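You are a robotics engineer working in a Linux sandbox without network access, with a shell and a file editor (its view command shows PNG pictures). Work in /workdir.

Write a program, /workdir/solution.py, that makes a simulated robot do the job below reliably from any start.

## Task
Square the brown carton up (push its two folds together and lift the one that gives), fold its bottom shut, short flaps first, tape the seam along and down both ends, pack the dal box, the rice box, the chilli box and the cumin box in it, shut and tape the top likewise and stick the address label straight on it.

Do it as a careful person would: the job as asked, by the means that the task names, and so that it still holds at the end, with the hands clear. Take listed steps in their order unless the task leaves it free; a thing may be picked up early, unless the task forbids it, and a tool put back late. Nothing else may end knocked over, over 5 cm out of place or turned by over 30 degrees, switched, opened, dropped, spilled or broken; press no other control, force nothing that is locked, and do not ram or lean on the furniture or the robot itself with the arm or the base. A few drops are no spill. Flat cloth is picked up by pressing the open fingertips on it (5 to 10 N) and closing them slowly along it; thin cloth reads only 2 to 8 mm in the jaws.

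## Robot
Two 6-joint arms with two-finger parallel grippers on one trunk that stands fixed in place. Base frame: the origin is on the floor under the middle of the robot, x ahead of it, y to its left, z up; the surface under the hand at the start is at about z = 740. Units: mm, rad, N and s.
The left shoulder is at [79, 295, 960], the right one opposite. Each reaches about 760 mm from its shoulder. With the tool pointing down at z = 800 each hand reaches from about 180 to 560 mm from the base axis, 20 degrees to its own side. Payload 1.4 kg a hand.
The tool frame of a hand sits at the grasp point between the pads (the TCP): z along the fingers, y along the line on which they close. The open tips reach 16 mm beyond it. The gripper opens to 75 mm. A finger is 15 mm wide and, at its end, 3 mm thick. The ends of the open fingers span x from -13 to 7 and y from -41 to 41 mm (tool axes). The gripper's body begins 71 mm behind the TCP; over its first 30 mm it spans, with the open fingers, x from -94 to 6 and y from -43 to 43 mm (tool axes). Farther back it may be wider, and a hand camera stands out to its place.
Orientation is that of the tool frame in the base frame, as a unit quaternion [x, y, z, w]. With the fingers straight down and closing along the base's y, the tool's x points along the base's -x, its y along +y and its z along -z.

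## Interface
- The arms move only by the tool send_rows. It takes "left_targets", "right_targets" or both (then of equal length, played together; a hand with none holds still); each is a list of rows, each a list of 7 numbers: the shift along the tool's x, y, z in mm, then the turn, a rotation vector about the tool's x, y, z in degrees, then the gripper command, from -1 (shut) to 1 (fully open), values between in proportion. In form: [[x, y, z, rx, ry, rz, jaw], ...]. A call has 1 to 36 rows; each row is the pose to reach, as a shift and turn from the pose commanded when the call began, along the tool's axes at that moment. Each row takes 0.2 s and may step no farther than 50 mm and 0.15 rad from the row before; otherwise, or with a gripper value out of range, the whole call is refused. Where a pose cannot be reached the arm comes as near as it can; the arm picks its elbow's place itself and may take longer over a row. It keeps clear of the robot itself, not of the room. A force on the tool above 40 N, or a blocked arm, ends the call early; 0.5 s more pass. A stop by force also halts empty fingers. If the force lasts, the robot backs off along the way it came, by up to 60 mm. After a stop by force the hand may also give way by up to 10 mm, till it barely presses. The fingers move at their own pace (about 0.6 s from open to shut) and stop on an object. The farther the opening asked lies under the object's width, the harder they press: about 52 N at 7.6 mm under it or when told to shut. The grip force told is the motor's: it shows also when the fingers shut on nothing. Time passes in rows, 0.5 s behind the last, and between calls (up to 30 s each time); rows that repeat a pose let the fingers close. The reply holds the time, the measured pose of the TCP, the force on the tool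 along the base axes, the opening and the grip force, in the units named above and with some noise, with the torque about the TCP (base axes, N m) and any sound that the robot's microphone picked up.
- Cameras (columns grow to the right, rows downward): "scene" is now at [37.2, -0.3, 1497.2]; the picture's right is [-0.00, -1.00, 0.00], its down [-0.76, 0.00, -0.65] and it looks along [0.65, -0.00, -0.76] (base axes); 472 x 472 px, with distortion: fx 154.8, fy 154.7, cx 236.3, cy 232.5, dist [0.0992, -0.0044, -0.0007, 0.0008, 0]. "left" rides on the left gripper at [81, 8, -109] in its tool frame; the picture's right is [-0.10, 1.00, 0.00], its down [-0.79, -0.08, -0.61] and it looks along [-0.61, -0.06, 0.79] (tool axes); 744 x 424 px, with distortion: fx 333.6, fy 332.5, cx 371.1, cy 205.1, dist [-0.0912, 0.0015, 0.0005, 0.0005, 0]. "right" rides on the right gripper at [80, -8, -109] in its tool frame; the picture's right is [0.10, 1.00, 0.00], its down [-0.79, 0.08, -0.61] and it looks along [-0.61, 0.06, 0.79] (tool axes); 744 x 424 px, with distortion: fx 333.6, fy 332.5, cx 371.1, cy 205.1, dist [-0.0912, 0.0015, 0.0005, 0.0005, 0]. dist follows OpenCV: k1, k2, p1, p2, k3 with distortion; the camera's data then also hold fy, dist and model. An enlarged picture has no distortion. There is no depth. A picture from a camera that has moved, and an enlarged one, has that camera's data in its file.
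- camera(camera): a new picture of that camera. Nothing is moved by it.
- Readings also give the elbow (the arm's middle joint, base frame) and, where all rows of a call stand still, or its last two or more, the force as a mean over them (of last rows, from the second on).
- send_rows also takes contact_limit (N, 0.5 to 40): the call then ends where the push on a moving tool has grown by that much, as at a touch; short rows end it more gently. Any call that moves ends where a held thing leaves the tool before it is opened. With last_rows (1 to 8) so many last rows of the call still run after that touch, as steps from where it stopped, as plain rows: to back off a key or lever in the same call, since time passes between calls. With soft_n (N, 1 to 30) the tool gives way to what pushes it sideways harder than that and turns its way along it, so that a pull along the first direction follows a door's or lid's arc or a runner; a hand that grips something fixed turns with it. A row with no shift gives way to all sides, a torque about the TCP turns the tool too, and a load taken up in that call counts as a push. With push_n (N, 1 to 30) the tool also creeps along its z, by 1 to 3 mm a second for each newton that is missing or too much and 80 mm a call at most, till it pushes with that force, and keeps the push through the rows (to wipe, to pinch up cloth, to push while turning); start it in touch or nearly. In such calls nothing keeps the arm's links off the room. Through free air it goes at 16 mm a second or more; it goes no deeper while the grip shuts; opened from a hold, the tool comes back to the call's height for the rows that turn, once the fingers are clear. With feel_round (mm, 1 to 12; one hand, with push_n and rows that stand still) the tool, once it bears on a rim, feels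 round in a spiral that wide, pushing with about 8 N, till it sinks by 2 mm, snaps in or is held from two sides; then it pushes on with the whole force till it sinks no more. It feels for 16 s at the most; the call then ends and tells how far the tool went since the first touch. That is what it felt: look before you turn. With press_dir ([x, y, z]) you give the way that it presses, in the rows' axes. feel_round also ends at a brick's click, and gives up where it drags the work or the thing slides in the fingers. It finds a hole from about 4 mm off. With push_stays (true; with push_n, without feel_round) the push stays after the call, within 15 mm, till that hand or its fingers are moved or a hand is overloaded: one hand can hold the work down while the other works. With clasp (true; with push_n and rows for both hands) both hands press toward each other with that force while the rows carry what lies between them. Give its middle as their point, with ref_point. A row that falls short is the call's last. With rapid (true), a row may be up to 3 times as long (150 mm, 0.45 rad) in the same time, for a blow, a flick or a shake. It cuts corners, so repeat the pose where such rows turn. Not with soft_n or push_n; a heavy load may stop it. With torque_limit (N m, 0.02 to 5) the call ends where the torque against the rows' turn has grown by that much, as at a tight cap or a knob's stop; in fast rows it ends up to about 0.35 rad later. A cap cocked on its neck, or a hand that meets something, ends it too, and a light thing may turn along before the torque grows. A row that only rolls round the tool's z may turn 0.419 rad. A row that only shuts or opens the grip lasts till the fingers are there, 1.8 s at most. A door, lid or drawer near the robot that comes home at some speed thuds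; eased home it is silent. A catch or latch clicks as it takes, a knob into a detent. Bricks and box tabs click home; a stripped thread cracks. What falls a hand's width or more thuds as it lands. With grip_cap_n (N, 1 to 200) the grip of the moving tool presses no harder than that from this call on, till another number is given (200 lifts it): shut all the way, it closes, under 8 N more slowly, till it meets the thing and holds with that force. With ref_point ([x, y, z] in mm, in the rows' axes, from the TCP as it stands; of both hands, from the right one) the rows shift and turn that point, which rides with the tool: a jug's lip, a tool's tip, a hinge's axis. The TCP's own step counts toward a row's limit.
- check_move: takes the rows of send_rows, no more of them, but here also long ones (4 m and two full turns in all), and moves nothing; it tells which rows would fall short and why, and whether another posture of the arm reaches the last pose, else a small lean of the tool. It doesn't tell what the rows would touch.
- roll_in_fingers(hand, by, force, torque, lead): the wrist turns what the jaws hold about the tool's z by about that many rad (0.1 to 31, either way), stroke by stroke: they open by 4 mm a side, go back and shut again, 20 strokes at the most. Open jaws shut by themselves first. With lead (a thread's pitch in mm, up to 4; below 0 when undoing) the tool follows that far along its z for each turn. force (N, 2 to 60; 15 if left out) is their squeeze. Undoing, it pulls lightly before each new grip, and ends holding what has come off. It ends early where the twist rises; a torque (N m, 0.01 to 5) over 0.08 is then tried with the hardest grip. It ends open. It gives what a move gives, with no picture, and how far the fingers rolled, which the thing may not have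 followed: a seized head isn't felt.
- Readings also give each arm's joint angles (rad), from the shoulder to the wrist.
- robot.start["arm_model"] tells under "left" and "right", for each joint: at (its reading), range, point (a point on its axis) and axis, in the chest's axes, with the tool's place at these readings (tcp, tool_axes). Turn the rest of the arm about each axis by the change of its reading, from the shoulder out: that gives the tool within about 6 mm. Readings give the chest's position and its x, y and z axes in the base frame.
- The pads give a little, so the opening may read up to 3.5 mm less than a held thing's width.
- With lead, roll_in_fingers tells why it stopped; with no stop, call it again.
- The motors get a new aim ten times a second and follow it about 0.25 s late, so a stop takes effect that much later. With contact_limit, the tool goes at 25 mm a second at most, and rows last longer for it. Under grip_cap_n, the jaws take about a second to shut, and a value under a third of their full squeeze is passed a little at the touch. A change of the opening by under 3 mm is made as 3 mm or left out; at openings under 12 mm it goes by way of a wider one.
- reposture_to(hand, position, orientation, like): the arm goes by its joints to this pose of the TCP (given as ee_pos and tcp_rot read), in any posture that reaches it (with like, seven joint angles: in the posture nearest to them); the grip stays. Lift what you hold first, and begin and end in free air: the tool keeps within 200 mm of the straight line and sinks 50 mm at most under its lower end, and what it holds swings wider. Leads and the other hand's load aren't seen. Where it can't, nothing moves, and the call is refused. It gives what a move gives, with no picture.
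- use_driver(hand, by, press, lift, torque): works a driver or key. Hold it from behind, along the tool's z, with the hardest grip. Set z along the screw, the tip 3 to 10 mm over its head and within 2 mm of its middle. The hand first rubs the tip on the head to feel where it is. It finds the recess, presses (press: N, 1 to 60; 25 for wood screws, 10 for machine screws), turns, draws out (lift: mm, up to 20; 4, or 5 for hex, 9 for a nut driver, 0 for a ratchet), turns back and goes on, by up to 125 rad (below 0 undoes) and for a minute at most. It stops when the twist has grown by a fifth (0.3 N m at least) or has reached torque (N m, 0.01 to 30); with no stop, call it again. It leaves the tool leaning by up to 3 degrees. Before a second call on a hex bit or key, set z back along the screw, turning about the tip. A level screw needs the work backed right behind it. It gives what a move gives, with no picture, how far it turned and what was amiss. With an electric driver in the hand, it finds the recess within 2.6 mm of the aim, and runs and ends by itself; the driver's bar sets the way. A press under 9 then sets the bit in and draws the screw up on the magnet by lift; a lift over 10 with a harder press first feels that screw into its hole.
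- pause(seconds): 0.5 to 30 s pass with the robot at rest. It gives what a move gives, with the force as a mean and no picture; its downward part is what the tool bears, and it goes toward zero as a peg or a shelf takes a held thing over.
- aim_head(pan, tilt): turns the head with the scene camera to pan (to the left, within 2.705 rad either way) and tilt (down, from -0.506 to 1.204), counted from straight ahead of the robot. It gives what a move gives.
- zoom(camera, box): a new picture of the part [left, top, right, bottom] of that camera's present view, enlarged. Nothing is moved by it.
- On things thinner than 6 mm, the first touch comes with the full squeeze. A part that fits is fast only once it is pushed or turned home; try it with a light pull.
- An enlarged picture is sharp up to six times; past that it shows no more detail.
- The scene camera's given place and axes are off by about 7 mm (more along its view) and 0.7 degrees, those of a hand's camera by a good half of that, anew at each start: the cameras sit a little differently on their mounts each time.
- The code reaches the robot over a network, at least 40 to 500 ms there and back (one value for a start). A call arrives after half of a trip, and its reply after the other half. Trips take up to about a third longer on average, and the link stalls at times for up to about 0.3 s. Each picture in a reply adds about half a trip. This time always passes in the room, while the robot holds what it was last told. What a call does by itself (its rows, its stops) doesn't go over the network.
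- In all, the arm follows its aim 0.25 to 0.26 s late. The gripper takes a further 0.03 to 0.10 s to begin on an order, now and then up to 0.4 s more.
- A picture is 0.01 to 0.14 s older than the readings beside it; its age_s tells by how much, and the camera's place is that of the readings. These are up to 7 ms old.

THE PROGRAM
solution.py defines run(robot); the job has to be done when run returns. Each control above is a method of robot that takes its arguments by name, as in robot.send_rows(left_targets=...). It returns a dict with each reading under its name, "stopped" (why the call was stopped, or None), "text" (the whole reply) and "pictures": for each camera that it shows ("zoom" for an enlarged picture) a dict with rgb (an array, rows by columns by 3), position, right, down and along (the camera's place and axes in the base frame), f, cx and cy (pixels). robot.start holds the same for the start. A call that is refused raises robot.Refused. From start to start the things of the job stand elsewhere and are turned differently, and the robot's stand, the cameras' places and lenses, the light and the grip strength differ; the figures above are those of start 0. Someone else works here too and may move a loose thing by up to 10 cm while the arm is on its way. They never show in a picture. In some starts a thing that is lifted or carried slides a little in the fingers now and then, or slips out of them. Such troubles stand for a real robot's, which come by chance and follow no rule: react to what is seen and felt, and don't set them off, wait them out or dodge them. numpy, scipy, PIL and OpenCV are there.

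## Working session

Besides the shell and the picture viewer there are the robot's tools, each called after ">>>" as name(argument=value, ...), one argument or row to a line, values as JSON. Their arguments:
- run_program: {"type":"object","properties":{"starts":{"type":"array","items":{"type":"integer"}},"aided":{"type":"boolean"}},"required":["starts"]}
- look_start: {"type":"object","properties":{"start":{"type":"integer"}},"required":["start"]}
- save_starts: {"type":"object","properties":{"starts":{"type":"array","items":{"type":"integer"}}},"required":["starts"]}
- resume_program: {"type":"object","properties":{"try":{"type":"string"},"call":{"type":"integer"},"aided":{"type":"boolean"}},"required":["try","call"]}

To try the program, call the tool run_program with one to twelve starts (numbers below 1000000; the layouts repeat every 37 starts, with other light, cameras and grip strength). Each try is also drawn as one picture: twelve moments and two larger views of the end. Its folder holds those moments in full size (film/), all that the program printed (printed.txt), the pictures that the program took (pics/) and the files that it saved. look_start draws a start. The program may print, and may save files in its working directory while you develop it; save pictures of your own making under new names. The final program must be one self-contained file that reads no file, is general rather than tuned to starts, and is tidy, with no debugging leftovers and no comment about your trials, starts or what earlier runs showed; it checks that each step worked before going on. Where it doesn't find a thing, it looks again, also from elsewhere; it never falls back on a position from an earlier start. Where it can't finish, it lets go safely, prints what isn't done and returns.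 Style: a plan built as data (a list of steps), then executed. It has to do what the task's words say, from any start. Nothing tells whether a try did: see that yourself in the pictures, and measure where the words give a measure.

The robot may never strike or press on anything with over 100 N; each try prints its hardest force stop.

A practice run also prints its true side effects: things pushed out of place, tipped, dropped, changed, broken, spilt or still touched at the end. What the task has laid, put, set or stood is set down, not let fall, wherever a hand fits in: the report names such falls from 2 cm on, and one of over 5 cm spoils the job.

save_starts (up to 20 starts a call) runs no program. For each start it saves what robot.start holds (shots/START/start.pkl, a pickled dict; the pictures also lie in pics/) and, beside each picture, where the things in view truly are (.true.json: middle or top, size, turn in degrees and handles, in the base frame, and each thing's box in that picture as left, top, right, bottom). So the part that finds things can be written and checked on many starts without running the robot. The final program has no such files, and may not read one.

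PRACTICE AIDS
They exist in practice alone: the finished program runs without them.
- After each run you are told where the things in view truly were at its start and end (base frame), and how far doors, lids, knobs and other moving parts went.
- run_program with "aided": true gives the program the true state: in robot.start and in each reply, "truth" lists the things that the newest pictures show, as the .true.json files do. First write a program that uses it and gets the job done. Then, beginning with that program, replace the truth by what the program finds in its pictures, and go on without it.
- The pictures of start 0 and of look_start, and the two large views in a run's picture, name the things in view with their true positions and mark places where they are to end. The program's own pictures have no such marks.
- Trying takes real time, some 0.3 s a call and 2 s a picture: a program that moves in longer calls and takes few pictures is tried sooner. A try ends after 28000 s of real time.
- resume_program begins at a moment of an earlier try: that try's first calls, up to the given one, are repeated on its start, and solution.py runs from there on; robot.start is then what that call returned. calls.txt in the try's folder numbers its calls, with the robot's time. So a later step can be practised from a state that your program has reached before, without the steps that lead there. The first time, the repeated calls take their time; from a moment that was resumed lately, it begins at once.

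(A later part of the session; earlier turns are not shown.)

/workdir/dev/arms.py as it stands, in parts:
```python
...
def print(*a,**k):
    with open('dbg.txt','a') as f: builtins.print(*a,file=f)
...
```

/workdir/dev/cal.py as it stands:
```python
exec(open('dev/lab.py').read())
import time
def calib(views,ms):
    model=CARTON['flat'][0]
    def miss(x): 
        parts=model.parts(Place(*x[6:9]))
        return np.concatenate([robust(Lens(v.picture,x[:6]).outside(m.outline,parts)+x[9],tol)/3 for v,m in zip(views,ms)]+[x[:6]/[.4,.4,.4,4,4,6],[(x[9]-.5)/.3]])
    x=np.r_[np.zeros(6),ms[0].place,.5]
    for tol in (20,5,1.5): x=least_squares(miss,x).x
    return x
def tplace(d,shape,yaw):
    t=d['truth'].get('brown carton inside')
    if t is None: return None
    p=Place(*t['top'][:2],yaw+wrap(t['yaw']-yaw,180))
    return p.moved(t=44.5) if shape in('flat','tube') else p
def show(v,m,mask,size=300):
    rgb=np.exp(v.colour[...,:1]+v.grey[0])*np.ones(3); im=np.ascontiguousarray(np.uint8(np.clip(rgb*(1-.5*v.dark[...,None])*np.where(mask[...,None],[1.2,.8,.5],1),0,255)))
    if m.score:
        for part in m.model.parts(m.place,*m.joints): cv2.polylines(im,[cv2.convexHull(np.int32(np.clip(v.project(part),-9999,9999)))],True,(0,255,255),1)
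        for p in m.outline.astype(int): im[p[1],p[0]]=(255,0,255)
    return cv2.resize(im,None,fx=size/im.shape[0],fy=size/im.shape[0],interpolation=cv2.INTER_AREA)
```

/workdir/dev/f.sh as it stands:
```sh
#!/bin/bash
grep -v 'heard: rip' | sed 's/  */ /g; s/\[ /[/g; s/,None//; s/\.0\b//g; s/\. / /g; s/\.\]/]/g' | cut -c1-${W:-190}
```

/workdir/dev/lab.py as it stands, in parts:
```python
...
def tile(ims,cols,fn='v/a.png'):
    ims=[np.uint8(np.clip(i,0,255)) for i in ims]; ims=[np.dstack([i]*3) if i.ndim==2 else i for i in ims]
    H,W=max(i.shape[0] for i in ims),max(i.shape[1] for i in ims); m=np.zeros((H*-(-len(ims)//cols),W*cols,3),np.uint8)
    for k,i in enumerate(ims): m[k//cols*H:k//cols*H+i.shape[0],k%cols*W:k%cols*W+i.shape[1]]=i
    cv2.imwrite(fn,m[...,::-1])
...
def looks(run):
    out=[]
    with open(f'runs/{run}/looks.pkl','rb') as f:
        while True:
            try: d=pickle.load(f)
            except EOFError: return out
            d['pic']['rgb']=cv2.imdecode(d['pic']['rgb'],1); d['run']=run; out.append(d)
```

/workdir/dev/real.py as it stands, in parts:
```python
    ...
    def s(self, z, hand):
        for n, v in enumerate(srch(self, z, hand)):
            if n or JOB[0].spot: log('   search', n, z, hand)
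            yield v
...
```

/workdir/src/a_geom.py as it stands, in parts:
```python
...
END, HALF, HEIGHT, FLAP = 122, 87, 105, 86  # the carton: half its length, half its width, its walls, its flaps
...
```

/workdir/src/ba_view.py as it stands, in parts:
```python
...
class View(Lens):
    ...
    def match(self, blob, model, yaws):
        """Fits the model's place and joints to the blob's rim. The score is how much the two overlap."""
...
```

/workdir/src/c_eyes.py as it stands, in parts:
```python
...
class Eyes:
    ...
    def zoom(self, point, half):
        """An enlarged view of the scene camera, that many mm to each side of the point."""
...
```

```bash
cd /workdir && cat runs/077_start2/dbg.txt | W=170 dev/f.sh | tail -n +7; tail -12 runs/077_start2/err.txt | W=150 dev/f.sh; ls runs/077_start2/pics | grep png | tail -14 | tr '\n' ' '
```

```text
== 2 square the carton up call 104 t=93
p32 15 t=152 l tip[444 194 746] e[19 38 -10] F[0 11 4] g0 | r tip[442 -188 830] e[12 -35 -12] F[0 -11 4] g0 i:([399,75,829],-90) lw:30.4
bent t=164 l tip[439 333 898] e[-1 -1 -2] F[0 0 0] g0 | r tip[442 69 872] e[6 19 28] F[0 0 4] g0 i:([398,65,828],-87) lw:135
== 3 lay the tape gun ready call 138 t=172
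== 4 stand the carton bottom up call 140 t=174
lag [1 -4 0] t=184 l tip[443 167 832] e[4 20 -6] F[0 4 0] g0 | r tip[453 -79 833] e[3 -14 -8] F[1 -3 0] g0 i:([401,48,828],-88) lw:85.8
clasped t=201 l tip[439 172 830] e[15 24 -8] F[-1 10 0] g0 | r tip[452 -70 835] e[19 -22 -5] F[0 -10 -2] g50 i:([401,42,829],-87)
rolled t=208 l tip[439 161 917] e[11 17 -7] F[-2 9 0] g0 | r tip[457 -82 921] e[16 -21 -4] F[1 -10 0] g50 i:([445,55,964],-84) lw:77.6
down t=210 l tip[441 161 875] e[14 18 1] F[-2 10 2] g0 | r tip[456 -82 876] e[16 -20 1] F[1 -9 0] g50 i:([447,54,922],-84) lw:78
== 5 fold the short flaps of the bottom call 160 t=220
short t=243 l tip[440 142 876] e[10 -24 10] F[1 -5 2] g0 | r tip[453 -35 880] e[3 28 15] F[-1 5 3] g0 i:([455,54,921],-87) lw:87.3 lbf:153.1 rbf:152.3
== 6 fold the long flaps of the bottom call 167 t=254
long t=276 l tip[426 24 927] e[31 -20 40] F[0 0 8] g0 | r tip[548 41 975] e[0 -1 2] F[1 0 1] g0 i:([443,53,921],-89) lw:87.7 lbf:93.3 rbf:92.8 ftf:3.9
eased t=279 l tip[347 19 914] e[-2 0 1] F[0 -2 2] g0 | r tip[548 41 974] e[0 -1 2] F[1 0 1] g0 i:([453,48,921],-88) lw:87.7 lbf:93.2 rbf:92.8 fbf:51.3
long t=288 l tip[364 21 912] e[0 1 -1] F[-1 0 0] g0 | r tip[486 38 941] e[20 14 58] F[1 0 8] g0 i:([448,52,921],-85) lw:87.7 lbf:93.2 rbf:92.8 fbf:49.8 ftf:4.4
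== 7 tape one end and half the seam of the bottom call 182 t=300
creased t=300 i:([446,52,921],-85)
held t=313 l tip[439 97 928] e[56 -33 92] F[1 -1 20] g66 i:([447,52,921],-85) lw:87.7 lbf:93.2 rbf:92.8
side t=342 l tip[440 98 927] e[56 -33 91] F[0 -1 21] g66 | r tip[355 4 1106] e[-4 1 -20] F[-3 -1 -4] g22 i:([455,53,921],-85) lw:87.7 lbf:93.2 rbf:92.8 ftf:-4.1
 roller true [-24 -118] 898 err [6 -13 -8]
 ## 348 stopped in row 5 (right hand): the held thing left the tool; the comma
 !! resync left [49 9 -45]
bare [-116 116] t=364 i:([449,53,921],-85)
 search 0 775 right
 search 1 775 right
 search 2 775 right
 search 3 775 right
 ?eye tape gun None 0.86 [-1] [612 -470 88] err [-22 34 -21]
 moved tape gun [387 -485 43] [612 -470 88]
 ?eye tape gun None hand12 rise 64 [588 -466 104] err [-10 12 -5]
 !! reach right 1 5 [592 -491 891] [-16 71 14 86 90 -116] 0 ['park_gun:1089', 'bring_gun:1080', 'take_gun:1039']
 !! reach right 3 6 [584 -491 846] [-16 76 14 86 90 -116] -0 ['park_gun:1089', 'bring_gun:1080', 'take_gun:1043']
 !! reach right 0 4 [584 -491 846] [-16 76 14 86 90 -116] -0 ['bring_gun:1080', 'take_gun:1044', 'jaws:243']
 !! reach right 0 4 [584 -491 846] [-16 76 14 86 90 -116] -0 ['bring_gun:1080', 'take_gun:1048', 'jaws:243']
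 !! reach right 2 3 [595 -494 965] [-16 64 14 86 90 -116] -0 ['park_gun:1089', 'bring_gun:1080', 'take_gun:1049']
 !! reach right 0 34 [588 -504 972] [-17 60 19 84 90 -113] 0.3 ['take_gun:1050', 'rest:247', 'swing:236']
 search 0 775 right
 search 1 775 right
 search 2 775 right
 search 3 775 right
 ?eye tape gun None 0.86 [-1] [612 -470 89] err [-22 33 -20]
 ?eye tape gun None hand12 rise 65 [588 -466 104] err [-10 12 -5]
 !! reach right 1 5 [592 -491 892] [-16 71 14 86 90 -116] -0 ['park_gun:1089', 'bring_gun:1080', 'take_gun:1039']
 ?eye tape gun None hand4 rise 83 [591 -477 107] err [-21 11 -2]
 !! reach right 3 6 [580 -498 842] [-17 76 14 86 90 -116] 0 ['park_gun:1089', 'bring_gun:1080', 'take_gun:1043']
 !! reach right 0 4 [580 -498 842] [-17 76 14 86 90 -116] 0 ['bring_gun:1080', 'take_gun:1044', 'jaws:243']
 !! reach right 0 4 [580 -498 842] [-17 76 14 86 90 -116] 0 ['bring_gun:1080', 'take_gun:1048', 'jaws:243']
 !! reach right 2 3 [593 -502 960] [-17 64 14 86 90 -116] -0 ['park_gun:1089', 'bring_gun:1080', 'take_gun:1049']
 !! reach right 0 34 [585 -511 967] [-18 61 19 84 90 -113] 0.3 ['take_gun:1050', 'rest:247', 'swing:236']
 search 0 775 right
 search 1 775 right
 search 2 775 right
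 search 3 775 right
 ?eye tape gun None 0.86 [-1] [612 -470 88] err [-22 34 -21]
 ?eye tape gun None hand12 rise 66 [587 -466 104] err [-10 11 -5]
 !! reach right 1 5 [592 -492 893] [-16 71 14 86 90 -116] 0 ['park_gun:1089', 'bring_gun:1080', 'take_gun:1039']
 !! reach right 0 6 [591 -494 887] [-16 72 14 86 90 -116] -0 ['park_gun:1089', 'bring_gun:1080', 'take_gun:1043']
 !! reach right 0 4 [583 -492 844] [-16 76 14 86 90 -116] 0 ['bring_gun:1080', 'take_gun:1044', 'jaws:243']
 !! reach right 0 4 [583 -492 844] [-16 76 14 86 90 -116] 0 ['bring_gun:1080', 'take_gun:1048', 'jaws:243']
 !! reach right 2 3 [595 -495 963] [-16 64 14 86 90 -116] 0 ['park_gun:1089', 'bring_gun:1080', 'take_gun:1049']
 !! reach right 0 34 [588 -504 970] [-17 60 19 84 90 -113] 0.3 ['take_gun:1050', 'rest:247', 'swing:236']
 search 0 775 right
 search 1 775 right
 search 2 775 right
 search 3 775 right
 ?eye tape gun None 0.86 [-1] [613 -471 88] err [-23 34 -21]
g_gun self.take_gun(taping) ~~~~~~~~~~~~~^^^^^^^^ File "solution.py", line 1052, in take_gun raise Trouble('could not take the tape gun') <run_path>.Trouble: could not ta
326 carton bottom 0.95 [89 89 89 89] [448 53 94] [1 1 -1]
364 carton bottom 0.97 [59 52 89 89] [448 52 94] [-1 -1 -1]
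389 tape gun None 0.86 [-1] [612 -470 88] [-22 34 -21]
398 tape gun None hand12 rise 64 [588 -466 104] [-10 12 -5]
400 tape gun None hand4 rise 87 [588 -468 107] [-12 12 -2]
438 tape gun None 0.86 [-1] [612 -470 89] [-22 33 -20]
446 tape gun None hand12 rise 65 [588 -466 104] [-10 12 -5]
448 tape gun None hand4 rise 83 [591 -477 107] [-21 11 -2]
486 tape gun None 0.86 [-1] [612 -470 88] [-22 34 -21]
495 tape gun None hand12 rise 66 [587 -466 104] [-10 11 -5]
497 tape gun None hand4 rise 85 [589 -469 107] [-13 12 -2]
534 tape gun None 0.86 [-1] [613 -471 88] [-23 34 -21]
357_zoom.png 358_zoom.png 359_zoom.png 361_scene.png 363_scene.png 364_zoom.png 365_zoom.png 366_zoom.png 368_scene.png 370_right.png 372_right.png 374_right.png 376_zoom.png 377_scene.png 
```

```bash
cd /workdir && cat > /tmp/l.py <<'E'
exec(open('dev/cal.py').read())
L=looks('077_start2'); ims=[]
g=[d for d in L if d['name']=='tape gun' and d['time']>350]
print(g[0]['truth'].get('red tape gun'))
R=lambda im: cv2.resize(im,None,fx=330/im.shape[0],fy=330/im.shape[0],interpolation=cv2.INTER_AREA)
z=[cv2.imread(f)[...,::-1] for f in sorted(glob.glob('runs/077_start2/pics/*zoom.png'))]
tile([np.hstack([R(z[-4]),R(g[1]['pic']['rgb']),R(g[2]['pic']['rgb'])])],1)
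E
python3 /tmp/l.py; grep -n -B3 -A3 'left the tool' runs/077_start2/calls.txt | cut -c1-200; grep -h -B1 -e 'left the tool' runs/0[5-7]*/dbg.txt | grep '##' | sort | uniq -c | cut -c1-70; grep -l 'left the tool' runs/0[5-7]*/dbg.txt | tr '\n' ' '
```

```text
{'name': 'red tape gun', 'centre': [569.0, -396.0, 789.0], 'size': [307.0, 125.0, 58.0], 'yaw': 109.0, 'tilt': 90, 'foot_top_z': [676.0, 903.0], 'handles': [[600.0, -485.0, 772.0]]}
      1   ## 113 stopped in row 4 (left hand): the held thing left the
      1   ## 22 stopped in row 4 (left hand): the held thing left the 
      1   ## 348 stopped in row 5 (right hand): the held thing left th
      1   ## 379 heard: snap
      1   ## 397 stopped in row 6 (left hand): the held thing left the
      1   ## 486  heard: rip, snap
      1   ## 502 stopped in row 28 (right hand): the held thing left t
      1   ## 51 stopped in row 29 (left hand): the held thing left the
      1   ## 556 the left wrist leant on something, up to 11 N stops s
      1   ## 634 stops so far: 1, the hardest at 51 N stopped in row 2
      1   ## 663 stopped in row 4 (left hand): the held thing left the
      1   ## 840 stops so far: 1, the hardest at 44 N stopped in row 2
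      1   ## 884 stopped in row 4 (left hand): the held thing left the
      1   ## 948 stops so far: 1, the hardest at 40 N stopped in row 1
runs/050_start16/dbg.txt runs/057_start24/dbg.txt runs/058_start24/dbg.txt runs/058_start7/dbg.txt runs/062_start7/dbg.txt runs/063_start7/dbg.txt runs/066_start7/dbg.txt runs/067_start7/dbg.txt runs/068_start24/dbg.txt runs/068_start7/dbg.txt runs/069_start3/dbg.txt runs/070_start0/dbg.txt runs/070_start17/dbg.txt runs/070_start24/dbg.txt runs/077_start2/dbg.txt 
```

View /workdir/v/a.png

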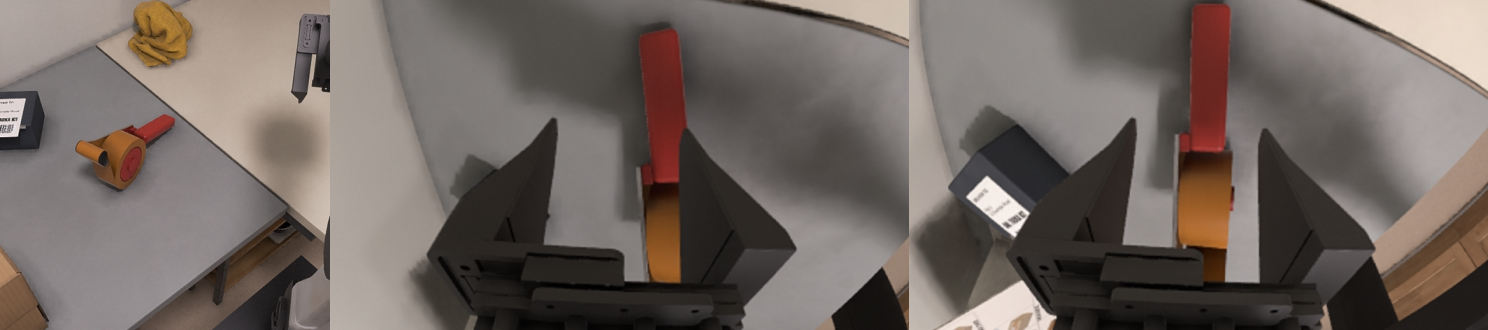

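```bash
cd /workdir && cat > dev/sum.py <<'E'
import sys,glob,re
for d in sorted(glob.glob('/workdir/runs/%s_start*'%sys.argv[1]),key=lambda s:int(s.split('start')[-1])):
    try: L=open(d+'/dbg.txt').read().split('\n')
    except OSError: print(d,'no log'); continue
    step='';ev=[]
    for l in L:
        m=re.match(r'== (\d+|END)',l)
        if m: step=m.group(1); continue
        if 'left the tool' in l: ev.append('%s:slip%s@%s'%(step,'R' if 'right' in l else 'L',l.split()[1]))
        elif 'stopped in row' in l or 'stops so far' in l: ev.append('%s:STOP@%s'%(step,l.split()[1]))
        elif 'thud' in l or 'crack' in l or 'leant' in l: ev.append('%s:%s@%s'%(step,re.search('thud|crack|leant',l).group(0),l.split()[1]))
        elif l.startswith('bare'): ev.append(step+':'+re.sub(r'\s+',' ',l.split(' t=')[0]))
        elif l.startswith('p32') and float(l.split()[1])<9: ev.append(step+':nogive')
        elif l.startswith('REDO'): ev.append(step+':'+l)
        elif '?eye' in l: ev.append(step+':?'+l.split()[1])
        elif 'search' in l[:12]: ev.append(step+':srch')
        elif 'resync' in l: ev.append(step+':sync')
        elif '!! reach' in l: ev.append(step+':reach')
        elif 'moved' in l[:9]: ev.append(step+':mv-'+l.split()[1])
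        elif 'Error' in l or 'Trouble' in l or 'Slipped' in l or 'Refused' in l: ev.append('FAIL '+l[-75:].split('<run_path>.')[-1])
    o=[]
    for e in ev:
        if e not in o: o.append(e)
    print(d.split('start')[-1],'->',step,' '.join(e+('x%d'%ev.count(e) if ev.count(e)>1 else '') for e in o)[:int(sys.argv[2]) if len(sys.argv)>2 else 330])
E
python3 dev/sum.py 077
```

```text
2 -> 7 0:?dal 0:?rice 7:slipR@348 7:sync 7:bare [-116 116] 7:srchx16 7:?tapex8 7:mv-tape 7:reachx18 FAIL Trouble: could not take the tape gun 
```

>>> run_program(
  starts=[0,1,3,4,5,6,8,9],
  aided=true,
)

```text
start 0: the program ran to its end; ended at 386 s after 252 calls; force stops 0; side effects: none; picture: runs/078_start0/film.png
truly, at the start (base frame, mm): dal box middle [422.0, 170.0, 773.0], turned 120.0 degrees; brown carton inside top [420.0, -44.0, 828.0], turned -83.0 degrees; rice box middle [521.0, 297.0, 773.0], turned 52.0 degrees; chilli box middle [383.0, 316.0, 770.0], turned 91.0 degrees; cumin box middle [666.0, 181.0, 770.0], turned -6.0 degrees; address label middle [777.0, -377.0, 815.0], turned -111.0 degrees; brown carton front bottom flap middle [371.0, -51.0, 742.0], turned to 0.0 degrees (shut 90.0, open 0.0); brown carton left bottom flap middle [371.0, -15.0, 749.0], turned to 0.0 degrees (shut 90.0, open 0.0); brown carton back bottom flap middle [393.0, -219.0, 752.0], turned to 0.0 degrees (shut 90.0, open 0.0); brown carton left wall middle [460.0, -4.0, 749.0], turned to 2.0 degrees (shut 90.0, open 0.0); brown carton back wall middle [486.0, -207.0, 752.0], turned to 178.0 degrees (shut 90.0, open 0.0); brown carton front top flap middle [557.0, -27.0, 742.0], turned to 0.0 degrees (shut 90.0, open 0.0); brown carton left top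 flap middle [549.0, 7.0, 749.0], turned to 0.0 degrees (shut 90.0, open 0.0); brown carton back top flap middle [579.0, -196.0, 752.0], turned to 0.0 degrees (shut 90.0, open 0.0)
truly, at the end (base frame, mm): brown carton middle [519.0, 129.0, 742.0], turned -118.0 degrees; dal box middle [664.0, 267.0, 773.0], turned -91.0 degrees; brown carton inside top [480.0, 150.0, 828.0], turned -118.0 degrees; rice box middle [591.0, 373.0, 773.0], turned -90.0 degrees; chilli box middle [380.0, 422.0, 770.0], turned 91.0 degrees; cumin box middle [491.0, 417.0, 770.0], turned 1.0 degrees; address label middle [777.0, -377.0, 815.0], turned -111.0 degrees; red tape gun middle [430.0, -541.0, 769.0], turned -99.0 degrees
truly, parts that move: brown carton front bottom flap turns from 90 (shut) to 0 (open) degrees: 0 at the start, 0 to 0.2 on the way, 0.1 at the end; brown carton left bottom flap turns from 90 (shut) to 0 (open) degrees: 0 at the start, 0 to 1.3 on the way, 0.2 at the end; brown carton back bottom flap turns from 90 (shut) to 0 (open) degrees: 0 at the start, 0 to 0.1 on the way, 0.1 at the end; brown carton left wall turns from 90 (shut) to 0 (open) degrees: 2 at the start, 2 to 98.6 on the way, 2 at the end; brown carton back wall turns from 90 (shut) to 0 (open) degrees: 178 at the start, 81.4 to 178 on the way, 178 at the end; brown carton front top flap turns from 90 (shut) to 0 (open) degrees: 0 at the start, 0 to 1.3 on the way, 0.2 at the end; brown carton left top flap turns from 90 (shut) to 0 (open) degrees: 0 at the start, 0 to 1.9 on the way, 0.1 at the end; brown carton back top flap turns from 90 (shut) to 0 (open) degrees: 0 at the start, 0 to 0.6 on the way, 0.4 at the end

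start 1: the program ran to its end; ended at 614 s after 278 calls; force stops 0; side effects: kit carton right bottom is still touched; picture: runs/078_start1/film.png
truly, at the start (base frame, mm): dal box middle [343.0, 328.0, 773.0], turned -91.0 degrees; brown carton inside top [468.0, -34.0, 828.0], turned -109.0 degrees; rice box middle [603.0, 177.0, 773.0], turned -172.0 degrees; chilli box middle [718.0, 269.0, 770.0], turned -42.0 degrees; cumin box middle [384.0, 216.0, 770.0], turned 122.0 degrees; address label middle [687.0, -345.0, 815.0], turned -90.0 degrees; brown carton back bottom flap middle [366.0, -178.0, 752.0], turned to 0.0 degrees (shut 90.0, open 0.0); brown carton front bottom flap middle [422.0, -18.0, 742.0], turned to 0.0 degrees (shut 90.0, open 0.0); brown carton left bottom flap middle [437.0, 14.0, 749.0], turned to 0.0 degrees (shut 90.0, open 0.0); brown carton back wall middle [455.0, -209.0, 752.0], turned to 178.0 degrees (shut 90.0, open 0.0); brown carton left wall middle [522.0, -15.0, 749.0], turned to 2.0 degrees (shut 90.0, open 0.0); brown carton back top flap middle [544.0, -239.0, 752.0], turned to 0.0 degrees (shut 90.0, open 0.0); brown carton front top flap middle [599.0, -79.0, 742.0], turned to 0.0 degrees (shut 90.0, open 0.0); brown carton left top flap middle [607.0, -44.0, 749.0], turned to 0.0 degrees (shut 90.0, open 0.0)
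truly, at the end (base frame, mm): brown carton middle [338.0, 485.0, 1035.0], turned 45.0 degrees; dal box middle [538.0, 437.0, 773.0], turned 136.0 degrees; rice box middle [397.0, 454.0, 773.0], turned -178.0 degrees; chilli box middle [718.0, 269.0, 770.0], turned -42.0 degrees; cumin box middle [619.0, 319.0, 770.0], turned -89.0 degrees; address label middle [687.0, -345.0, 815.0], turned -90.0 degrees; brown carton back wall middle [229.0, 620.0, 1027.0], turned to 92.9 degrees (shut 90.0, open 0.0); brown carton left bottom flap middle [207.0, 483.0, 1022.0], turned to 67.3 degrees (shut 90.0, open 0.0); brown carton left wall middle [219.0, 489.0, 948.0], turned to 87.1 degrees (shut 90.0, open 0.0); brown carton back bottom flap middle [176.0, 583.0, 1096.0], turned to -1.4 degrees (shut 90.0, open 0.0); brown carton back top flap middle [281.0, 657.0, 959.0], turned to 1.3 degrees (shut 90.0, open 0.0); brown carton front bottom flap middle [287.0, 446.0, 1103.0], turned to -1.3 degrees (shut 90.0, open 0.0); brown carton front top flap middle [389.0, 523.0, 966.0], turned to 1.2 degrees (shut 90.0, open 0.0); red tape gun middle [382.0, -520.0, 769.0], turned -104.0 degrees
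truly, parts that move: brown carton back bottom flap turns from 90 (shut) to 0 (open) degrees: 0 at the start, -1.5 to 1.7 on the way, -1.4 at the end; brown carton front bottom flap turns from 90 (shut) to 0 (open) degrees: 0 at the start, -1.5 to 3 on the way, -1.3 at the end; brown carton left bottom flap turns from 90 (shut) to 0 (open) degrees: 0 at the start, 0 to 123.5 on the way, 67.3 at the end; brown carton back wall turns from 90 (shut) to 0 (open) degrees: 178 at the start, 45 to 178 on the way, 92.9 at the end; brown carton left wall turns from 90 (shut) to 0 (open) degrees: 2 at the start, 2 to 135 on the way, 87.1 at the end; brown carton back top flap turns from 90 (shut) to 0 (open) degrees: 0 at the start, 0 to 2.3 on the way, 1.3 at the end; brown carton front top flap turns from 90 (shut) to 0 (open) degrees: 0 at the start, 0 to 1.3 on the way, 1.2 at the end; brown carton left top flap turns from 90 (shut) to 0 (open) degrees: 0 at the start, 0 to 3.1 on the way, 1.1 at the end

start 3: the program ran to its end; ended at 1086 s after 497 calls; force stops 0; side effects: none; picture: runs/078_start3/film.png
truly, at the start (base frame, mm): dal box middle [305.0, 189.0, 773.0], turned -86.0 degrees; brown carton inside top [407.0, -42.0, 828.0], turned -100.0 degrees; rice box middle [339.0, 346.0, 773.0], turned -19.0 degrees; chilli box middle [411.0, 143.0, 770.0], turned 146.0 degrees; cumin box middle [564.0, 138.0, 770.0], turned -87.0 degrees; address label middle [615.0, -417.0, 815.0], turned -117.0 degrees; brown carton back bottom flap middle [329.0, -201.0, 752.0], turned to 0.0 degrees (shut 90.0, open 0.0); brown carton front bottom flap middle [358.0, -34.0, 742.0], turned to 0.0 degrees (shut 90.0, open 0.0); brown carton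 left bottom flap middle [368.0, 0.0, 749.0], turned to 0.0 degrees (shut 90.0, open 0.0); brown carton back wall middle [422.0, -217.0, 752.0], turned to 178.0 degrees (shut 90.0, open 0.0); brown carton left wall middle [457.0, -15.0, 749.0], turned to 2.0 degrees (shut 90.0, open 0.0); brown carton back top flap middle [514.0, -233.0, 752.0], turned to 0.0 degrees (shut 90.0, open 0.0); brown carton front top flap middle [543.0, -66.0, 742.0], turned to 0.0 degrees (shut 90.0, open 0.0); brown carton left top flap middle [545.0, -31.0, 749.0], turned to 0.0 degrees (shut 90.0, open 0.0)
truly, at the end (base frame, mm): brown carton middle [377.0, 12.0, 792.0], turned 95.0 degrees; dal box middle [497.0, 91.0, 780.0], turned -87.0 degrees; brown carton inside top [463.0, 20.0, 748.0], turned 95.0 degrees; rice box middle [429.0, 87.0, 780.0], turned -82.0 degrees; chilli box middle [503.0, -37.0, 777.0], turned -86.0 degrees; cumin box middle [436.0, -37.0, 777.0], turned -83.0 degrees; address label middle [615.0, -417.0, 815.0], turned -117.0 degrees; red tape gun middle [338.0, -541.0, 769.0], turned -125.0 degrees
truly, parts that move: brown carton back bottom flap turns from 90 (shut) to 0 (open) degrees: 0 at the start, -1.5 to 90.4 on the way, 90.2 at the end; brown carton front bottom flap turns from 90 (shut) to 0 (open) degrees: 0 at the start, -1.5 to 90.3 on the way, 90.2 at the end; brown carton left bottom flap turns from 90 (shut) to 0 (open) degrees: 0 at the start, 0 to 151.3 on the way, 89.9 at the end; brown carton back wall turns from 90 (shut) to 0 (open) degrees: 178 at the start, 45 to 178 on the way, 92.2 at the end; brown carton left wall turns from 90 (shut) to 0 (open) degrees: 2 at the start, 2 to 135 on the way, 87.8 at the end; brown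 carton back top flap turns from 90 (shut) to 0 (open) degrees: 0 at the start, -1.5 to 2 on the way, -1.5 at the end; brown carton front top flap turns from 90 (shut) to 0 (open) degrees: 0 at the start, -1.5 to 4.4 on the way, -1.1 at the end; brown carton left top flap turns from 90 (shut) to 0 (open) degrees: 0 at the start, -1.5 to 8.9 on the way, -1.4 at the end

start 4: the program ran to its end; ended at 516 s after 218 calls; force stops 0; side effects: none; picture: runs/078_start4/film.png
truly, at the start (base frame, mm): brown carton middle [496.0, -58.0, 742.0], turned -101.0 degrees; dal box middle [520.0, 314.0, 773.0], turned 164.0 degrees; brown carton inside top [452.0, -50.0, 828.0], turned -101.0 degrees; rice box middle [281.0, 186.0, 773.0], turned -150.0 degrees; chilli box middle [656.0, 209.0, 770.0], turned -24.0 degrees; cumin box middle [503.0, 174.0, 770.0], turned -120.0 degrees; address label middle [665.0, -396.0, 815.0], turned -101.0 degrees; brown carton front bottom flap middle [404.0, -41.0, 742.0], turned to 0.0 degrees (shut 90.0, open 0.0); brown carton left bottom flap middle [414.0, -7.0, 749.0], turned to 0.0 degrees (shut 90.0, open 0.0); brown carton back bottom flap middle [373.0, -208.0, 752.0], turned to 0.0 degrees (shut 90.0, open 0.0); brown carton right bottom flap middle [370.0, -243.0, 745.0], turned to -0.0 degrees (shut 90.0, open 0.0); brown carton left wall middle [503.0, -24.0, 749.0], turned to 2.0 degrees (shut 90.0, open 0.0); brown carton back wall middle [465.0, -225.0, 752.0], turned to 178.0 degrees (shut 90.0, open 0.0); brown carton left top flap middle [591.0, -40.0, 749.0], turned to 0.0 degrees (shut 90.0, open 0.0); brown carton front top flap middle [588.0, -76.0, 742.0], turned to 0.0 degrees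 (shut 90.0, open 0.0); brown carton back top flap middle [557.0, -243.0, 752.0], turned to 0.0 degrees (shut 90.0, open 0.0)
truly, at the end (base frame, mm): brown carton middle [444.0, 100.0, 742.0], turned -89.0 degrees; dal box middle [456.0, 414.0, 773.0], turned -180.0 degrees; brown carton inside top [399.0, 99.0, 828.0], turned -89.0 degrees; rice box middle [316.0, 414.0, 773.0], turned 0.0 degrees; chilli box middle [656.0, 209.0, 770.0], turned -24.0 degrees; cumin box middle [577.0, 414.0, 770.0], turned -91.0 degrees; address label middle [665.0, -396.0, 815.0], turned -101.0 degrees; red tape gun middle [339.0, -561.0, 769.0], turned -125.0 degrees
truly, parts that move: brown carton front bottom flap turns from 90 (shut) to 0 (open) degrees: 0 at the start, 0 to 0 on the way, 0 at the end; brown carton left bottom flap turns from 90 (shut) to 0 (open) degrees: 0 at the start, 0 to 0 on the way, 0 at the end; brown carton back bottom flap turns from 90 (shut) to 0 (open) degrees: 0 at the start, 0 to 0 on the way, 0 at the end; brown carton right bottom flap turns from 90 (shut) to 0 (open) degrees: -0 at the start, -0 to -0 on the way, 0 at the end; brown carton left wall turns from 90 (shut) to 0 (open) degrees: 2 at the start, 2 to 2 on the way, 2 at the end; brown carton back wall turns from 90 (shut) to 0 (open) degrees: 178 at the start, 178 to 178 on the way, 178 at the end; brown carton left top flap turns from 90 (shut) to 0 (open) degrees: 0 at the start, 0 to 0 on the way, 0 at the end; brown carton front top flap turns from 90 (shut) to 0 (open) degrees: 0 at the start, 0 to 0 on the way, 0 at the end

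start 5: the program ran to its end; ended at 405 s after 187 calls; force stops 0; side effects: none; picture: runs/078_start5/film.png
truly, at the start (base frame, mm): dal box middle [279.0, 251.0, 773.0], turned -76.0 degrees; brown carton inside top [418.0, 26.0, 828.0], turned -99.0 degrees; rice box middle [393.0, 304.0, 773.0], turned -169.0 degrees; chilli box middle [511.0, 314.0, 770.0], turned 66.0 degrees; cumin box middle [621.0, 180.0, 770.0], turned -53.0 degrees; address label middle [637.0, -395.0, 815.0], turned -90.0 degrees; brown carton back bottom flap middle [342.0, -134.0, 752.0], turned to 0.0 degrees (shut 90.0, open 0.0); brown carton front bottom flap middle [370.0, 33.0, 742.0], turned to 0.0 degrees (shut 90.0, open 0.0); brown carton left bottom flap middle [379.0, 68.0, 749.0], turned to 0.0 degrees (shut 90.0, open 0.0); brown carton back wall middle [435.0, -149.0, 752.0], turned to 178.0 degrees (shut 90.0, open 0.0); brown carton left wall middle [468.0, 53.0, 749.0], turned to 2.0 degrees (shut 90.0, open 0.0); brown carton back top flap middle [528.0, -164.0, 752.0], turned to 0.0 degrees (shut 90.0, open 0.0); brown carton front top flap middle [555.0, 4.0, 742.0], turned to 0.0 degrees (shut 90.0, open 0.0); brown carton left top flap middle [557.0, 39.0, 749.0], turned to 0.0 degrees (shut 90.0, open 0.0)
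truly, at the end (base frame, mm): brown carton middle [293.0, 77.0, 856.0], turned 9.0 degrees; dal box middle [320.0, 417.0, 773.0], turned -2.0 degrees; rice box middle [655.0, 242.0, 773.0], turned -92.0 degrees; chilli box middle [605.0, 368.0, 770.0], turned 85.0 degrees; cumin box middle [496.0, 420.0, 770.0], turned -2.0 degrees; address label middle [637.0, -395.0, 815.0], turned -90.0 degrees; brown carton left wall middle [333.0, 93.0, 970.0], turned to 68.3 degrees (shut 90.0, open 0.0); brown carton back wall middle [461.0, 123.0, 858.0], turned to 111.7 degrees (shut 90.0, open 0.0); brown carton left bottom flap middle [356.0, 7.0, 975.0], turned to -0.8 degrees (shut 90.0, open 0.0); brown carton back bottom flap middle [471.0, 31.0, 856.0], turned to 20.4 degrees (shut 90.0, open 0.0); brown carton left top flap middle [309.0, 180.0, 965.0], turned to 1.4 degrees (shut 90.0, open 0.0); brown carton back top flap middle [436.0, 213.0, 854.0], turned to 0.5 degrees (shut 90.0, open 0.0); brown carton front bottom flap middle [317.0, -13.0, 860.0], turned to -0.9 degrees (shut 90.0, open 0.0); brown carton front top flap middle [270.0, 168.0, 853.0], turned to 1.4 degrees (shut 90.0, open 0.0); brown carton right bottom flap middle [444.0, 20.0, 744.0], turned to -5.3 degrees (shut 90.0, open 0.0); brown carton right top flap middle [397.0, 193.0, 742.0], turned to 2.5 degrees (shut 90.0, open 0.0)
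truly, parts that move: brown carton back bottom flap turns from 90 (shut) to 0 (open) degrees: 0 at the start, 0 to 42.4 on the way, 20.4 at the end; brown carton front bottom flap turns from 90 (shut) to 0 (open) degrees: 0 at the start, -0.9 to 2.5 on the way, -0.9 at the end; brown carton left bottom flap turns from 90 (shut) to 0 (open) degrees: 0 at the start, -0.8 to 1.5 on the way, -0.8 at the end; brown carton back wall turns from 90 (shut) to 0 (open) degrees: 178 at the start, 45 to 178 on the way, 111.7 at the end; brown carton left wall turns from 90 (shut) to 0 (open) degrees: 2 at the start, 2 to 135 on the way, 68.3 at the end; brown carton back top flap turns from 90 (shut) to 0 (open) degrees: 0 at the start, 0 to 9.8 on the way, 0.5 at the end; brown carton front top flap turns from 90 (shut) to 0 (open) degrees: 0 at the start, -0.2 to 1.4 on the way, 1.4 at the end; brown carton left top flap turns from 90 (shut) to 0 (open) degrees: 0 at the start, 0 to 1.4 on the way, 1.4 at the end

start 6: the program ran to its end; ended at 455 s after 209 calls; force stops 0; side effects: none; picture: runs/078_start6/film.png
truly, at the start (base frame, mm): dal box middle [335.0, 308.0, 773.0], turned -173.0 degrees; brown carton inside top [437.0, -35.0, 828.0], turned -90.0 degrees; rice box middle [403.0, 170.0, 773.0], turned -34.0 degrees; chilli box middle [552.0, 283.0, 770.0], turned -113.0 degrees; cumin box middle [654.0, 306.0, 770.0], turned 78.0 degrees; address label middle [687.0, -395.0, 815.0], turned -90.0 degrees; brown carton back bottom flap middle [388.0, -205.0, 752.0], turned to 0.0 degrees (shut 90.0, open 0.0); brown carton front bottom flap middle [388.0, -35.0, 742.0], turned to 0.0 degrees (shut 90.0, open 0.0); brown carton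 left bottom flap middle [392.0, 0.0, 749.0], turned to 0.0 degrees (shut 90.0, open 0.0); brown carton back wall middle [482.0, -205.0, 752.0], turned to 178.0 degrees (shut 90.0, open 0.0); brown carton left wall middle [482.0, 0.0, 749.0], turned to 2.0 degrees (shut 90.0, open 0.0); brown carton back top flap middle [576.0, -205.0, 752.0], turned to 0.0 degrees (shut 90.0, open 0.0); brown carton front top flap middle [576.0, -35.0, 742.0], turned to 0.0 degrees (shut 90.0, open 0.0); brown carton left top flap middle [572.0, 0.0, 749.0], turned to 0.0 degrees (shut 90.0, open 0.0)
truly, at the end (base frame, mm): brown carton middle [359.0, -41.0, 876.0], turned -46.0 degrees; dal box middle [363.0, 411.0, 773.0], turned 179.0 degrees; brown carton inside top [421.0, 19.0, 921.0], turned -46.0 degrees; rice box middle [589.0, 404.0, 773.0], turned -92.0 degrees; chilli box middle [497.0, 413.0, 770.0], turned -1.0 degrees; cumin box middle [662.0, 306.0, 770.0], turned 87.0 degrees; address label middle [687.0, -395.0, 815.0], turned -90.0 degrees; brown carton back top flap middle [522.0, 18.0, 783.0], turned to 0.0 degrees (shut 90.0, open 0.0); brown carton back wall middle [522.0, 18.0, 876.0], turned to 114.8 degrees (shut 90.0, open 0.0); brown carton right top flap middle [525.0, -98.0, 787.0], turned to 0.8 degrees (shut 90.0, open 0.0); brown carton back bottom flap middle [522.0, 18.0, 970.0], turned to 0.4 degrees (shut 90.0, open 0.0); brown carton right wall middle [525.0, -99.0, 876.0], turned to 65.2 degrees (shut 90.0, open 0.0); brown carton left top flap middle [356.0, 77.0, 787.0], turned to -1.0 degrees (shut 90.0, open 0.0); brown carton right bottom flap middle [525.0, -98.0, 966.0], turned to 1.4 degrees (shut 90.0, open 0.0); brown carton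 left wall middle [356.0, 76.0, 876.0], turned to 65.2 degrees (shut 90.0, open 0.0); brown carton front top flap middle [360.0, -41.0, 783.0], turned to 1.0 degrees (shut 90.0, open 0.0)
truly, parts that move: brown carton back bottom flap turns from 90 (shut) to 0 (open) degrees: 0 at the start, -7.8 to 0.8 on the way, 0.4 at the end; brown carton front bottom flap turns from 90 (shut) to 0 (open) degrees: 0 at the start, -0.6 to 13 on the way, -0.6 at the end; brown carton left bottom flap turns from 90 (shut) to 0 (open) degrees: 0 at the start, 0 to 12.5 on the way, 3.3 at the end; brown carton back wall turns from 90 (shut) to 0 (open) degrees: 178 at the start, 45 to 178 on the way, 114.8 at the end; brown carton left wall turns from 90 (shut) to 0 (open) degrees: 2 at the start, 2 to 135 on the way, 65.2 at the end; brown carton back top flap turns from 90 (shut) to 0 (open) degrees: 0 at the start, 0 to 0.9 on the way, 0 at the end; brown carton front top flap turns from 90 (shut) to 0 (open) degrees: 0 at the start, -1.6 to 1.4 on the way, 1 at the end; brown carton left top flap turns from 90 (shut) to 0 (open) degrees: 0 at the start, -1 to 0 on the way, -1 at the end

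start 8: the program ran to its end; ended at 470 s after 220 calls; force stops 0; side effects: none; picture: runs/078_start8/film.png
truly, at the start (base frame, mm): dal box middle [301.0, 288.0, 773.0], turned 130.0 degrees; brown carton inside top [387.0, -68.0, 828.0], turned -110.0 degrees; rice box middle [463.0, 294.0, 773.0], turned 166.0 degrees; chilli box middle [427.0, 196.0, 770.0], turned -178.0 degrees; cumin box middle [611.0, 290.0, 770.0], turned 94.0 degrees; address label middle [668.0, -422.0, 815.0], turned -106.0 degrees; brown carton front bottom flap middle [340.0, -51.0, 742.0], turned to 0.0 degrees (shut 90.0, open 0.0); brown carton left bottom flap middle [356.0, -20.0, 749.0], turned to 0.0 degrees (shut 90.0, open 0.0); brown carton back bottom flap middle [283.0, -211.0, 752.0], turned to 0.0 degrees (shut 90.0, open 0.0); brown carton left wall middle [441.0, -50.0, 749.0], turned to 2.0 degrees (shut 90.0, open 0.0); brown carton back wall middle [372.0, -243.0, 752.0], turned to 178.0 degrees (shut 90.0, open 0.0); brown carton left top flap middle [525.0, -80.0, 749.0], turned to 0.0 degrees (shut 90.0, open 0.0); brown carton front top flap middle [517.0, -115.0, 742.0], turned to 0.0 degrees (shut 90.0, open 0.0); brown carton back top flap middle [460.0, -275.0, 752.0], turned to 0.0 degrees (shut 90.0, open 0.0)
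truly, at the end (base frame, mm): brown carton middle [342.0, -6.0, 876.0], turned -29.0 degrees; dal box middle [324.0, 421.0, 773.0], turned -179.0 degrees; brown carton inside top [384.0, 70.0, 921.0], turned -29.0 degrees; rice box middle [462.0, 425.0, 773.0], turned -180.0 degrees; chilli box middle [569.0, 428.0, 770.0], turned 76.0 degrees; cumin box middle [611.0, 290.0, 770.0], turned 94.0 degrees; address label middle [668.0, -422.0, 815.0], turned -106.0 degrees; red tape gun middle [351.0, -538.0, 769.0], turned -112.0 degrees
truly, parts that move: brown carton front bottom flap turns from 90 (shut) to 0 (open) degrees: 0 at the start, -1.1 to 0.2 on the way, 0.2 at the end; brown carton left bottom flap turns from 90 (shut) to 0 (open) degrees: 0 at the start, 0 to 1.9 on the way, 1 at the end; brown carton back bottom flap turns from 90 (shut) to 0 (open) degrees: 0 at the start, 0 to 0.4 on the way, 0.4 at the end; brown carton left wall turns from 90 (shut) to 0 (open) degrees: 2 at the start, 2 to 135 on the way, 45.7 at the end; brown carton back wall turns from 90 (shut) to 0 (open) degrees: 178 at the start, 45 to 178 on the way, 134.3 at the end; brown carton left top flap turns from 90 (shut) to 0 (open) degrees: 0 at the start, 0 to 0.2 on the way, 0.1 at the end; brown carton front top flap turns from 90 (shut) to 0 (open) degrees: 0 at the start, -0.1 to 0.4 on the way, -0 at the end; brown carton back top flap turns from 90 (shut) to 0 (open) degrees: 0 at the start, 0 to 0.1 on the way, 0.1 at the end

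start 9: the program ran to its end; ended at 467 s after 218 calls; force stops 0; side effects: kit carton right bottom is still touched; kit gun is still touched; picture: runs/078_start9/film.png
truly, at the start (base frame, mm): dal box middle [346.0, 324.0, 773.0], turned -54.0 degrees; brown carton inside top [489.0, -52.0, 828.0], turned -110.0 degrees; rice box middle [503.0, 227.0, 773.0], turned 103.0 degrees; chilli box middle [574.0, 116.0, 770.0], turned -179.0 degrees; cumin box middle [598.0, 319.0, 770.0], turned 107.0 degrees; address label middle [731.0, -377.0, 815.0], turned -86.0 degrees; brown carton back bottom flap middle [384.0, -194.0, 752.0], turned to 0.0 degrees (shut 90.0, open 0.0); brown carton right bottom flap middle [375.0, -229.0, 745.0], turned to -0.0 degrees (shut 90.0, open 0.0); brown carton front bottom flap middle [442.0, -35.0, 742.0], turned to 0.0 degrees (shut 90.0, open 0.0); brown carton back wall middle [472.0, -227.0, 752.0], turned to 178.0 degrees (shut 90.0, open 0.0); brown carton left bottom flap middle [458.0, -3.0, 749.0], turned to 0.0 degrees (shut 90.0, open 0.0); brown carton left wall middle [543.0, -35.0, 749.0], turned to 2.0 degrees (shut 90.0, open 0.0); brown carton back top flap middle [560.0, -259.0, 752.0], turned to 0.0 degrees (shut 90.0, open 0.0); brown carton front top flap middle [618.0, -100.0, 742.0], turned to 0.0 degrees (shut 90.0, open 0.0); brown carton left top flap middle [627.0, -66.0, 749.0], turned to 0.0 degrees (shut 90.0, open 0.0); red tape gun middle [481.0, -462.0, 769.0], turned -1.0 degrees
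truly, at the end (base frame, mm): brown carton middle [519.0, 185.0, 864.0], turned 133.0 degrees; dal box middle [382.0, 418.0, 773.0], turned 1.0 degrees; brown carton inside top [546.0, 91.0, 862.0], turned 133.0 degrees; rice box middle [615.0, 418.0, 773.0], turned 180.0 degrees; chilli box middle [500.0, 421.0, 770.0], turned -177.0 degrees; cumin box middle [598.0, 319.0, 770.0], turned 107.0 degrees; address label middle [731.0, -377.0, 815.0], turned -86.0 degrees; brown carton right bottom flap middle [514.0, 64.0, 759.0], turned to 24.1 degrees (shut 90.0, open 0.0); brown carton right wall middle [577.0, 124.0, 742.0], turned to 91.3 degrees (shut 90.0, open 0.0); red tape gun middle [504.0, -134.0, 929.0], turned 168.0 degrees; brown carton front bottom flap middle [450.0, 121.0, 864.0], turned to -1.5 degrees (shut 90.0, open 0.0); brown carton back bottom flap middle [571.0, -7.0, 864.0], turned to -1.3 degrees (shut 90.0, open 0.0); brown carton back wall middle [638.0, 59.0, 864.0], turned to 88.7 degrees (shut 90.0, open 0.0); brown carton right top flap middle [642.0, 186.0, 743.0], turned to 1.2 degrees (shut 90.0, open 0.0); brown carton front top flap middle [588.0, 249.0, 863.0], turned to 1.3 degrees (shut 90.0, open 0.0); brown carton left bottom flap middle [515.0, 58.0, 984.0], turned to 1.7 degrees (shut 90.0, open 0.0)
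truly, parts that move: brown carton back bottom flap turns from 90 (shut) to 0 (open) degrees: 0 at the start, -1.3 to 2.7 on the way, -1.3 at the end; brown carton right bottom flap turns from 90 (shut) to 0 (open) degrees: -0 at the start, -0 to 34.6 on the way, 24.1 at the end; brown carton front bottom flap turns from 90 (shut) to 0 (open) degrees: 0 at the start, -5.1 to 0.6 on the way, -1.5 at the end; brown carton back wall turns from 90 (shut) to 0 (open) degrees: 178 at the start, 45 to 178 on the way, 88.7 at the end; brown carton left bottom flap turns from 90 (shut) to 0 (open) degrees: 0 at the start, -1.3 to 4.9 on the way, 1.7 at the end; brown carton left wall turns from 90 (shut) to 0 (open) degrees: 2 at the start, 2 to 135 on the way, 87.9 at the end; brown carton back top flap turns from 90 (shut) to 0 (open) degrees: 0 at the start, -0.9 to 0.7 on the way, -0.9 at the end; brown carton front top flap turns from 90 (shut) to 0 (open) degrees: 0 at the start, -0.1 to 1.4 on the way, 1.3 at the end
```

```bash
cd /workdir && python3 dev/sum.py 078 260; for s in 0 4; do echo "-- $s"; grep -e ^p32 -e ^bent -e spot runs/078_start$s/dbg.txt | head -5 | W=150 dev/f.sh; done; for s in 1 5 6 8 9; do echo "-- $s"; grep -e ^clasped -e ^rolled -e ^down -e spot runs/078_start$s/dbg.txt | head -4 | W=160 dev/f.sh; done
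```

```text
0 -> 5 0:?carton 1:mv-chilli 2:?cartonx3 4:?cartonx3 4:mv-carton 4:reachx5 4:syncx2 5:srchx6 5:?cartonx2 5:mv-cartonx2 FAIL Trouble: cannot find the carton 
1 -> 7 0:srch 0:?dal 0:?chilli 5:?carton 5:reachx5 6:mv-carton 6:reach 6:syncx2 7:mv-cartonx4 7:syncx2 7:leant@489 7:leant@496 7:leant@499 7:leant@502 7:leant@504 7:leant@505 7:?carton 7:leant@513 7:leant@519 7:leant@531 7:leant@534 7:leant@537 7:reachx4 7:leant@566 
3 -> 14 1:slipL@102 1:mv-cumin 1:?cumin 1:?chilli 7:bare [ 18 116] 11:?dal 11:leant@903 13:?chilli 13:mv-chilli 14:?cumin 14:srchx4 FAIL Trouble: cannot find the cumin box 
4 -> 2 1:?rice 1:?cumin FAIL Trouble: the folds did not give 
5 -> 7 0:?dal 0:?chilli 0:?cumin 1:?cumin 1:?chillix2 1:?rice 5:?cartonx3 6:?carton 6:mv-carton 6:reachx14 6:leant@373 6:sync 7:?carton 7:mv-carton 7:reach 7:STOP@405 7:STOP@ended
6 -> 7 0:?dal 0:?cumin 1:?dal 1:?rice 5:?cartonx2 5:mv-carton 5:reachx3 7:?cartonx3 7:mv-cartonx2 7:reachx5 7:srch 7:STOP@455 7:STOP@else
8 -> 6 0:?cumin 4:?carton 5:?carton 6:srchx4 FAIL Trouble: cannot find the carton 
9 -> 7 0:?rice 0:?chilli 0:?cumin 1:?rice 3:?tapex2 4:?carton 5:?cartonx3 5:reachx5 6:?carton 6:mv-carton 6:reachx7 7:?cartonx4 7:mv-cartonx4 7:reachx10 7:leant@436 7:leant@437 7:leant@444 7:?tapex2 7:leant@446 7:leant@449 7:leant@450 7:leant@452 7:leant@460 7:leant@
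-- 0
== spot [450 14 89] flat [450 39 89] park [420 -480 -99]
p32 20 t=221 l tip[452 137 745] e[16 34 -11] F[-1 9 3] g0 | r tip[446 -235 831] e[8 -32 -9] F[2 -12 2] g0 i:([458,23,828],-91) lw:33.6
bent t=233 l tip[452 279 898] e[0 -2 -2] F[-1 0 0] g0 | r tip[446 -6 848] e[1 -3 3] F[0 -1 1] g0 i:([455,127,828],-108) lw:87.8
-- 4
== spot [449 27 91] flat [448 72 91] park [360 -500 -124]
p32 34 t=210 l tip[423 138 780] e[-2 -1 15] F[0 1 1] g0 | r tip[435 -163 842] e[-2 1 -1] F[3 -1 0] g0 i:([402,81,828],-89)
bent t=223 l tip[436 318 915] e[-1 -1 15] F[-1 0 0] g0 | r tip[439 35 845] e[1 0 2] F[-1 -1 0] g0 i:([402,81,828],-89)
p32 33 t=248 l tip[425 157 780] e[-1 -2 15] F[-1 0 0] g0 | r tip[431 -143 840] e[-1 0 -3] F[-1 1 0] g0 i:([404,105,828],-91)
bent t=261 l tip[445 339 910] e[1 -2 10] F[0 -1 -1] g0 | r tip[439 54 845] e[0 -1 2] F[-1 -2 0] g0 i:([404,105,828],-91)
-- 1
== spot [448 41 93] flat [447 66 93] park [380 -460 -107]
clasped t=257 l tip[445 175 832] e[18 25 -7] F[-1 9 -1] g0 | r tip[456 -67 833] e[14 -22 -7] F[0 -9 1] g50 i:([406,48,829],-87) lw:92.5
rolled t=265 l tip[450 165 918] e[22 22 -6] F[1 9 -1] g0 | r tip[441 -75 929] e[2 -14 4] F[-1 -8 0] g50 i:([437,33,968],-100) lw:99.1
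down t=267 l tip[451 165 872] e[23 21 -2] F[1 9 1] g0 | r tip[439 -75 880] e[0 -14 4] F[-1 -8 2] g50 i:([437,30,921],-101) lw:100.3
-- 5
== spot [449 27 91] flat [449 52 91] park [360 -500 -114]
clasped t=248 l tip[449 167 831] e[17 24 -7] F[0 10 -1] g0 | r tip[454 -76 834] e[18 -24 -7] F[1 -10 0] g50 i:([404,45,829],-89)
rolled t=256 l tip[446 148 918] e[13 19 -6] F[-1 9 -1] g0 | r tip[452 -94 923] e[14 -19 -2] F[0 -9 0] g50 i:([440,50,967],-87) lw:77.2
down t=258 l tip[446 147 874] e[14 18 0] F[-2 10 1] g0 | r tip[453 -95 875] e[15 -19 0] F[0 -10 1] g50 i:([442,50,922],-86) lw:76.8
-- 6
== spot [449 27 91] flat [449 52 91] park [380 -460 -107]
clasped t=238 l tip[467 163 833] e[21 26 -5] F[0 10 0] g0 | r tip[461 -78 836] e[14 -22 -4] F[-2 -9 1] g50 i:([416,39,829],-92) lw:93.7
rolled t=246 l tip[454 150 917] e[20 20 -7] F[2 9 -1] g0 | r tip[440 -90 927] e[2 -15 2] F[-1 -9 1] g50 i:([458,23,974],-99) lw:96.1
down t=248 l tip[453 150 869] e[21 21 -5] F[1 9 -1] g0 | r tip[439 -90 878] e[1 -14 3] F[-2 -9 1] g50 i:([457,23,926],-99) lw:96.2
-- 8
== spot [429 26 91] flat [429 51 91] park [360 -500 -114]
clasped t=391 l tip[406 135 833] e[6 14 -7] F[-2 8 0] g0 | r tip[437 -101 837] e[24 -21 -2] F[2 -8 2] g50 i:([372,18,831],-82) lw:85.4
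rolled t=399 l tip[413 137 921] e[1 8 -3] F[-2 4 0] g0 | r tip[436 -91 922] e[17 -13 -2] F[1 -4 0] g50 i:([429,71,971],-71) lw:59.2
down t=402 l tip[414 132 879] e[2 3 4] F[-1 1 0] g0 | r tip[425 -82 880] e[7 -4 5] F[0 -1 2] g50 i:([425,76,921],-64) lw:56.3
-- 9
== spot [449 27 91] flat [449 52 91] park [380 -460 -99]
clasped t=207 l tip[453 143 832] e[14 19 -7] F[0 7 -2] g0 | r tip[456 -90 836] e[15 -18 -4] F[0 -7 0] g51 i:([406,21,829],-90)
rolled t=214 l tip[442 143 919] e[10 14 -5] F[-1 6 0] g0 | r tip[447 -90 923] e[9 -14 -2] F[-1 -6 0] g50 i:([433,36,969],-88) lw:83.3
down t=216 l tip[443 143 874] e[11 13 -1] F[-2 6 2] g0 | r tip[449 -90 877] e[11 -14 2] F[0 -6 1] g50 i:([435,37,924],-88) lw:82.7
```

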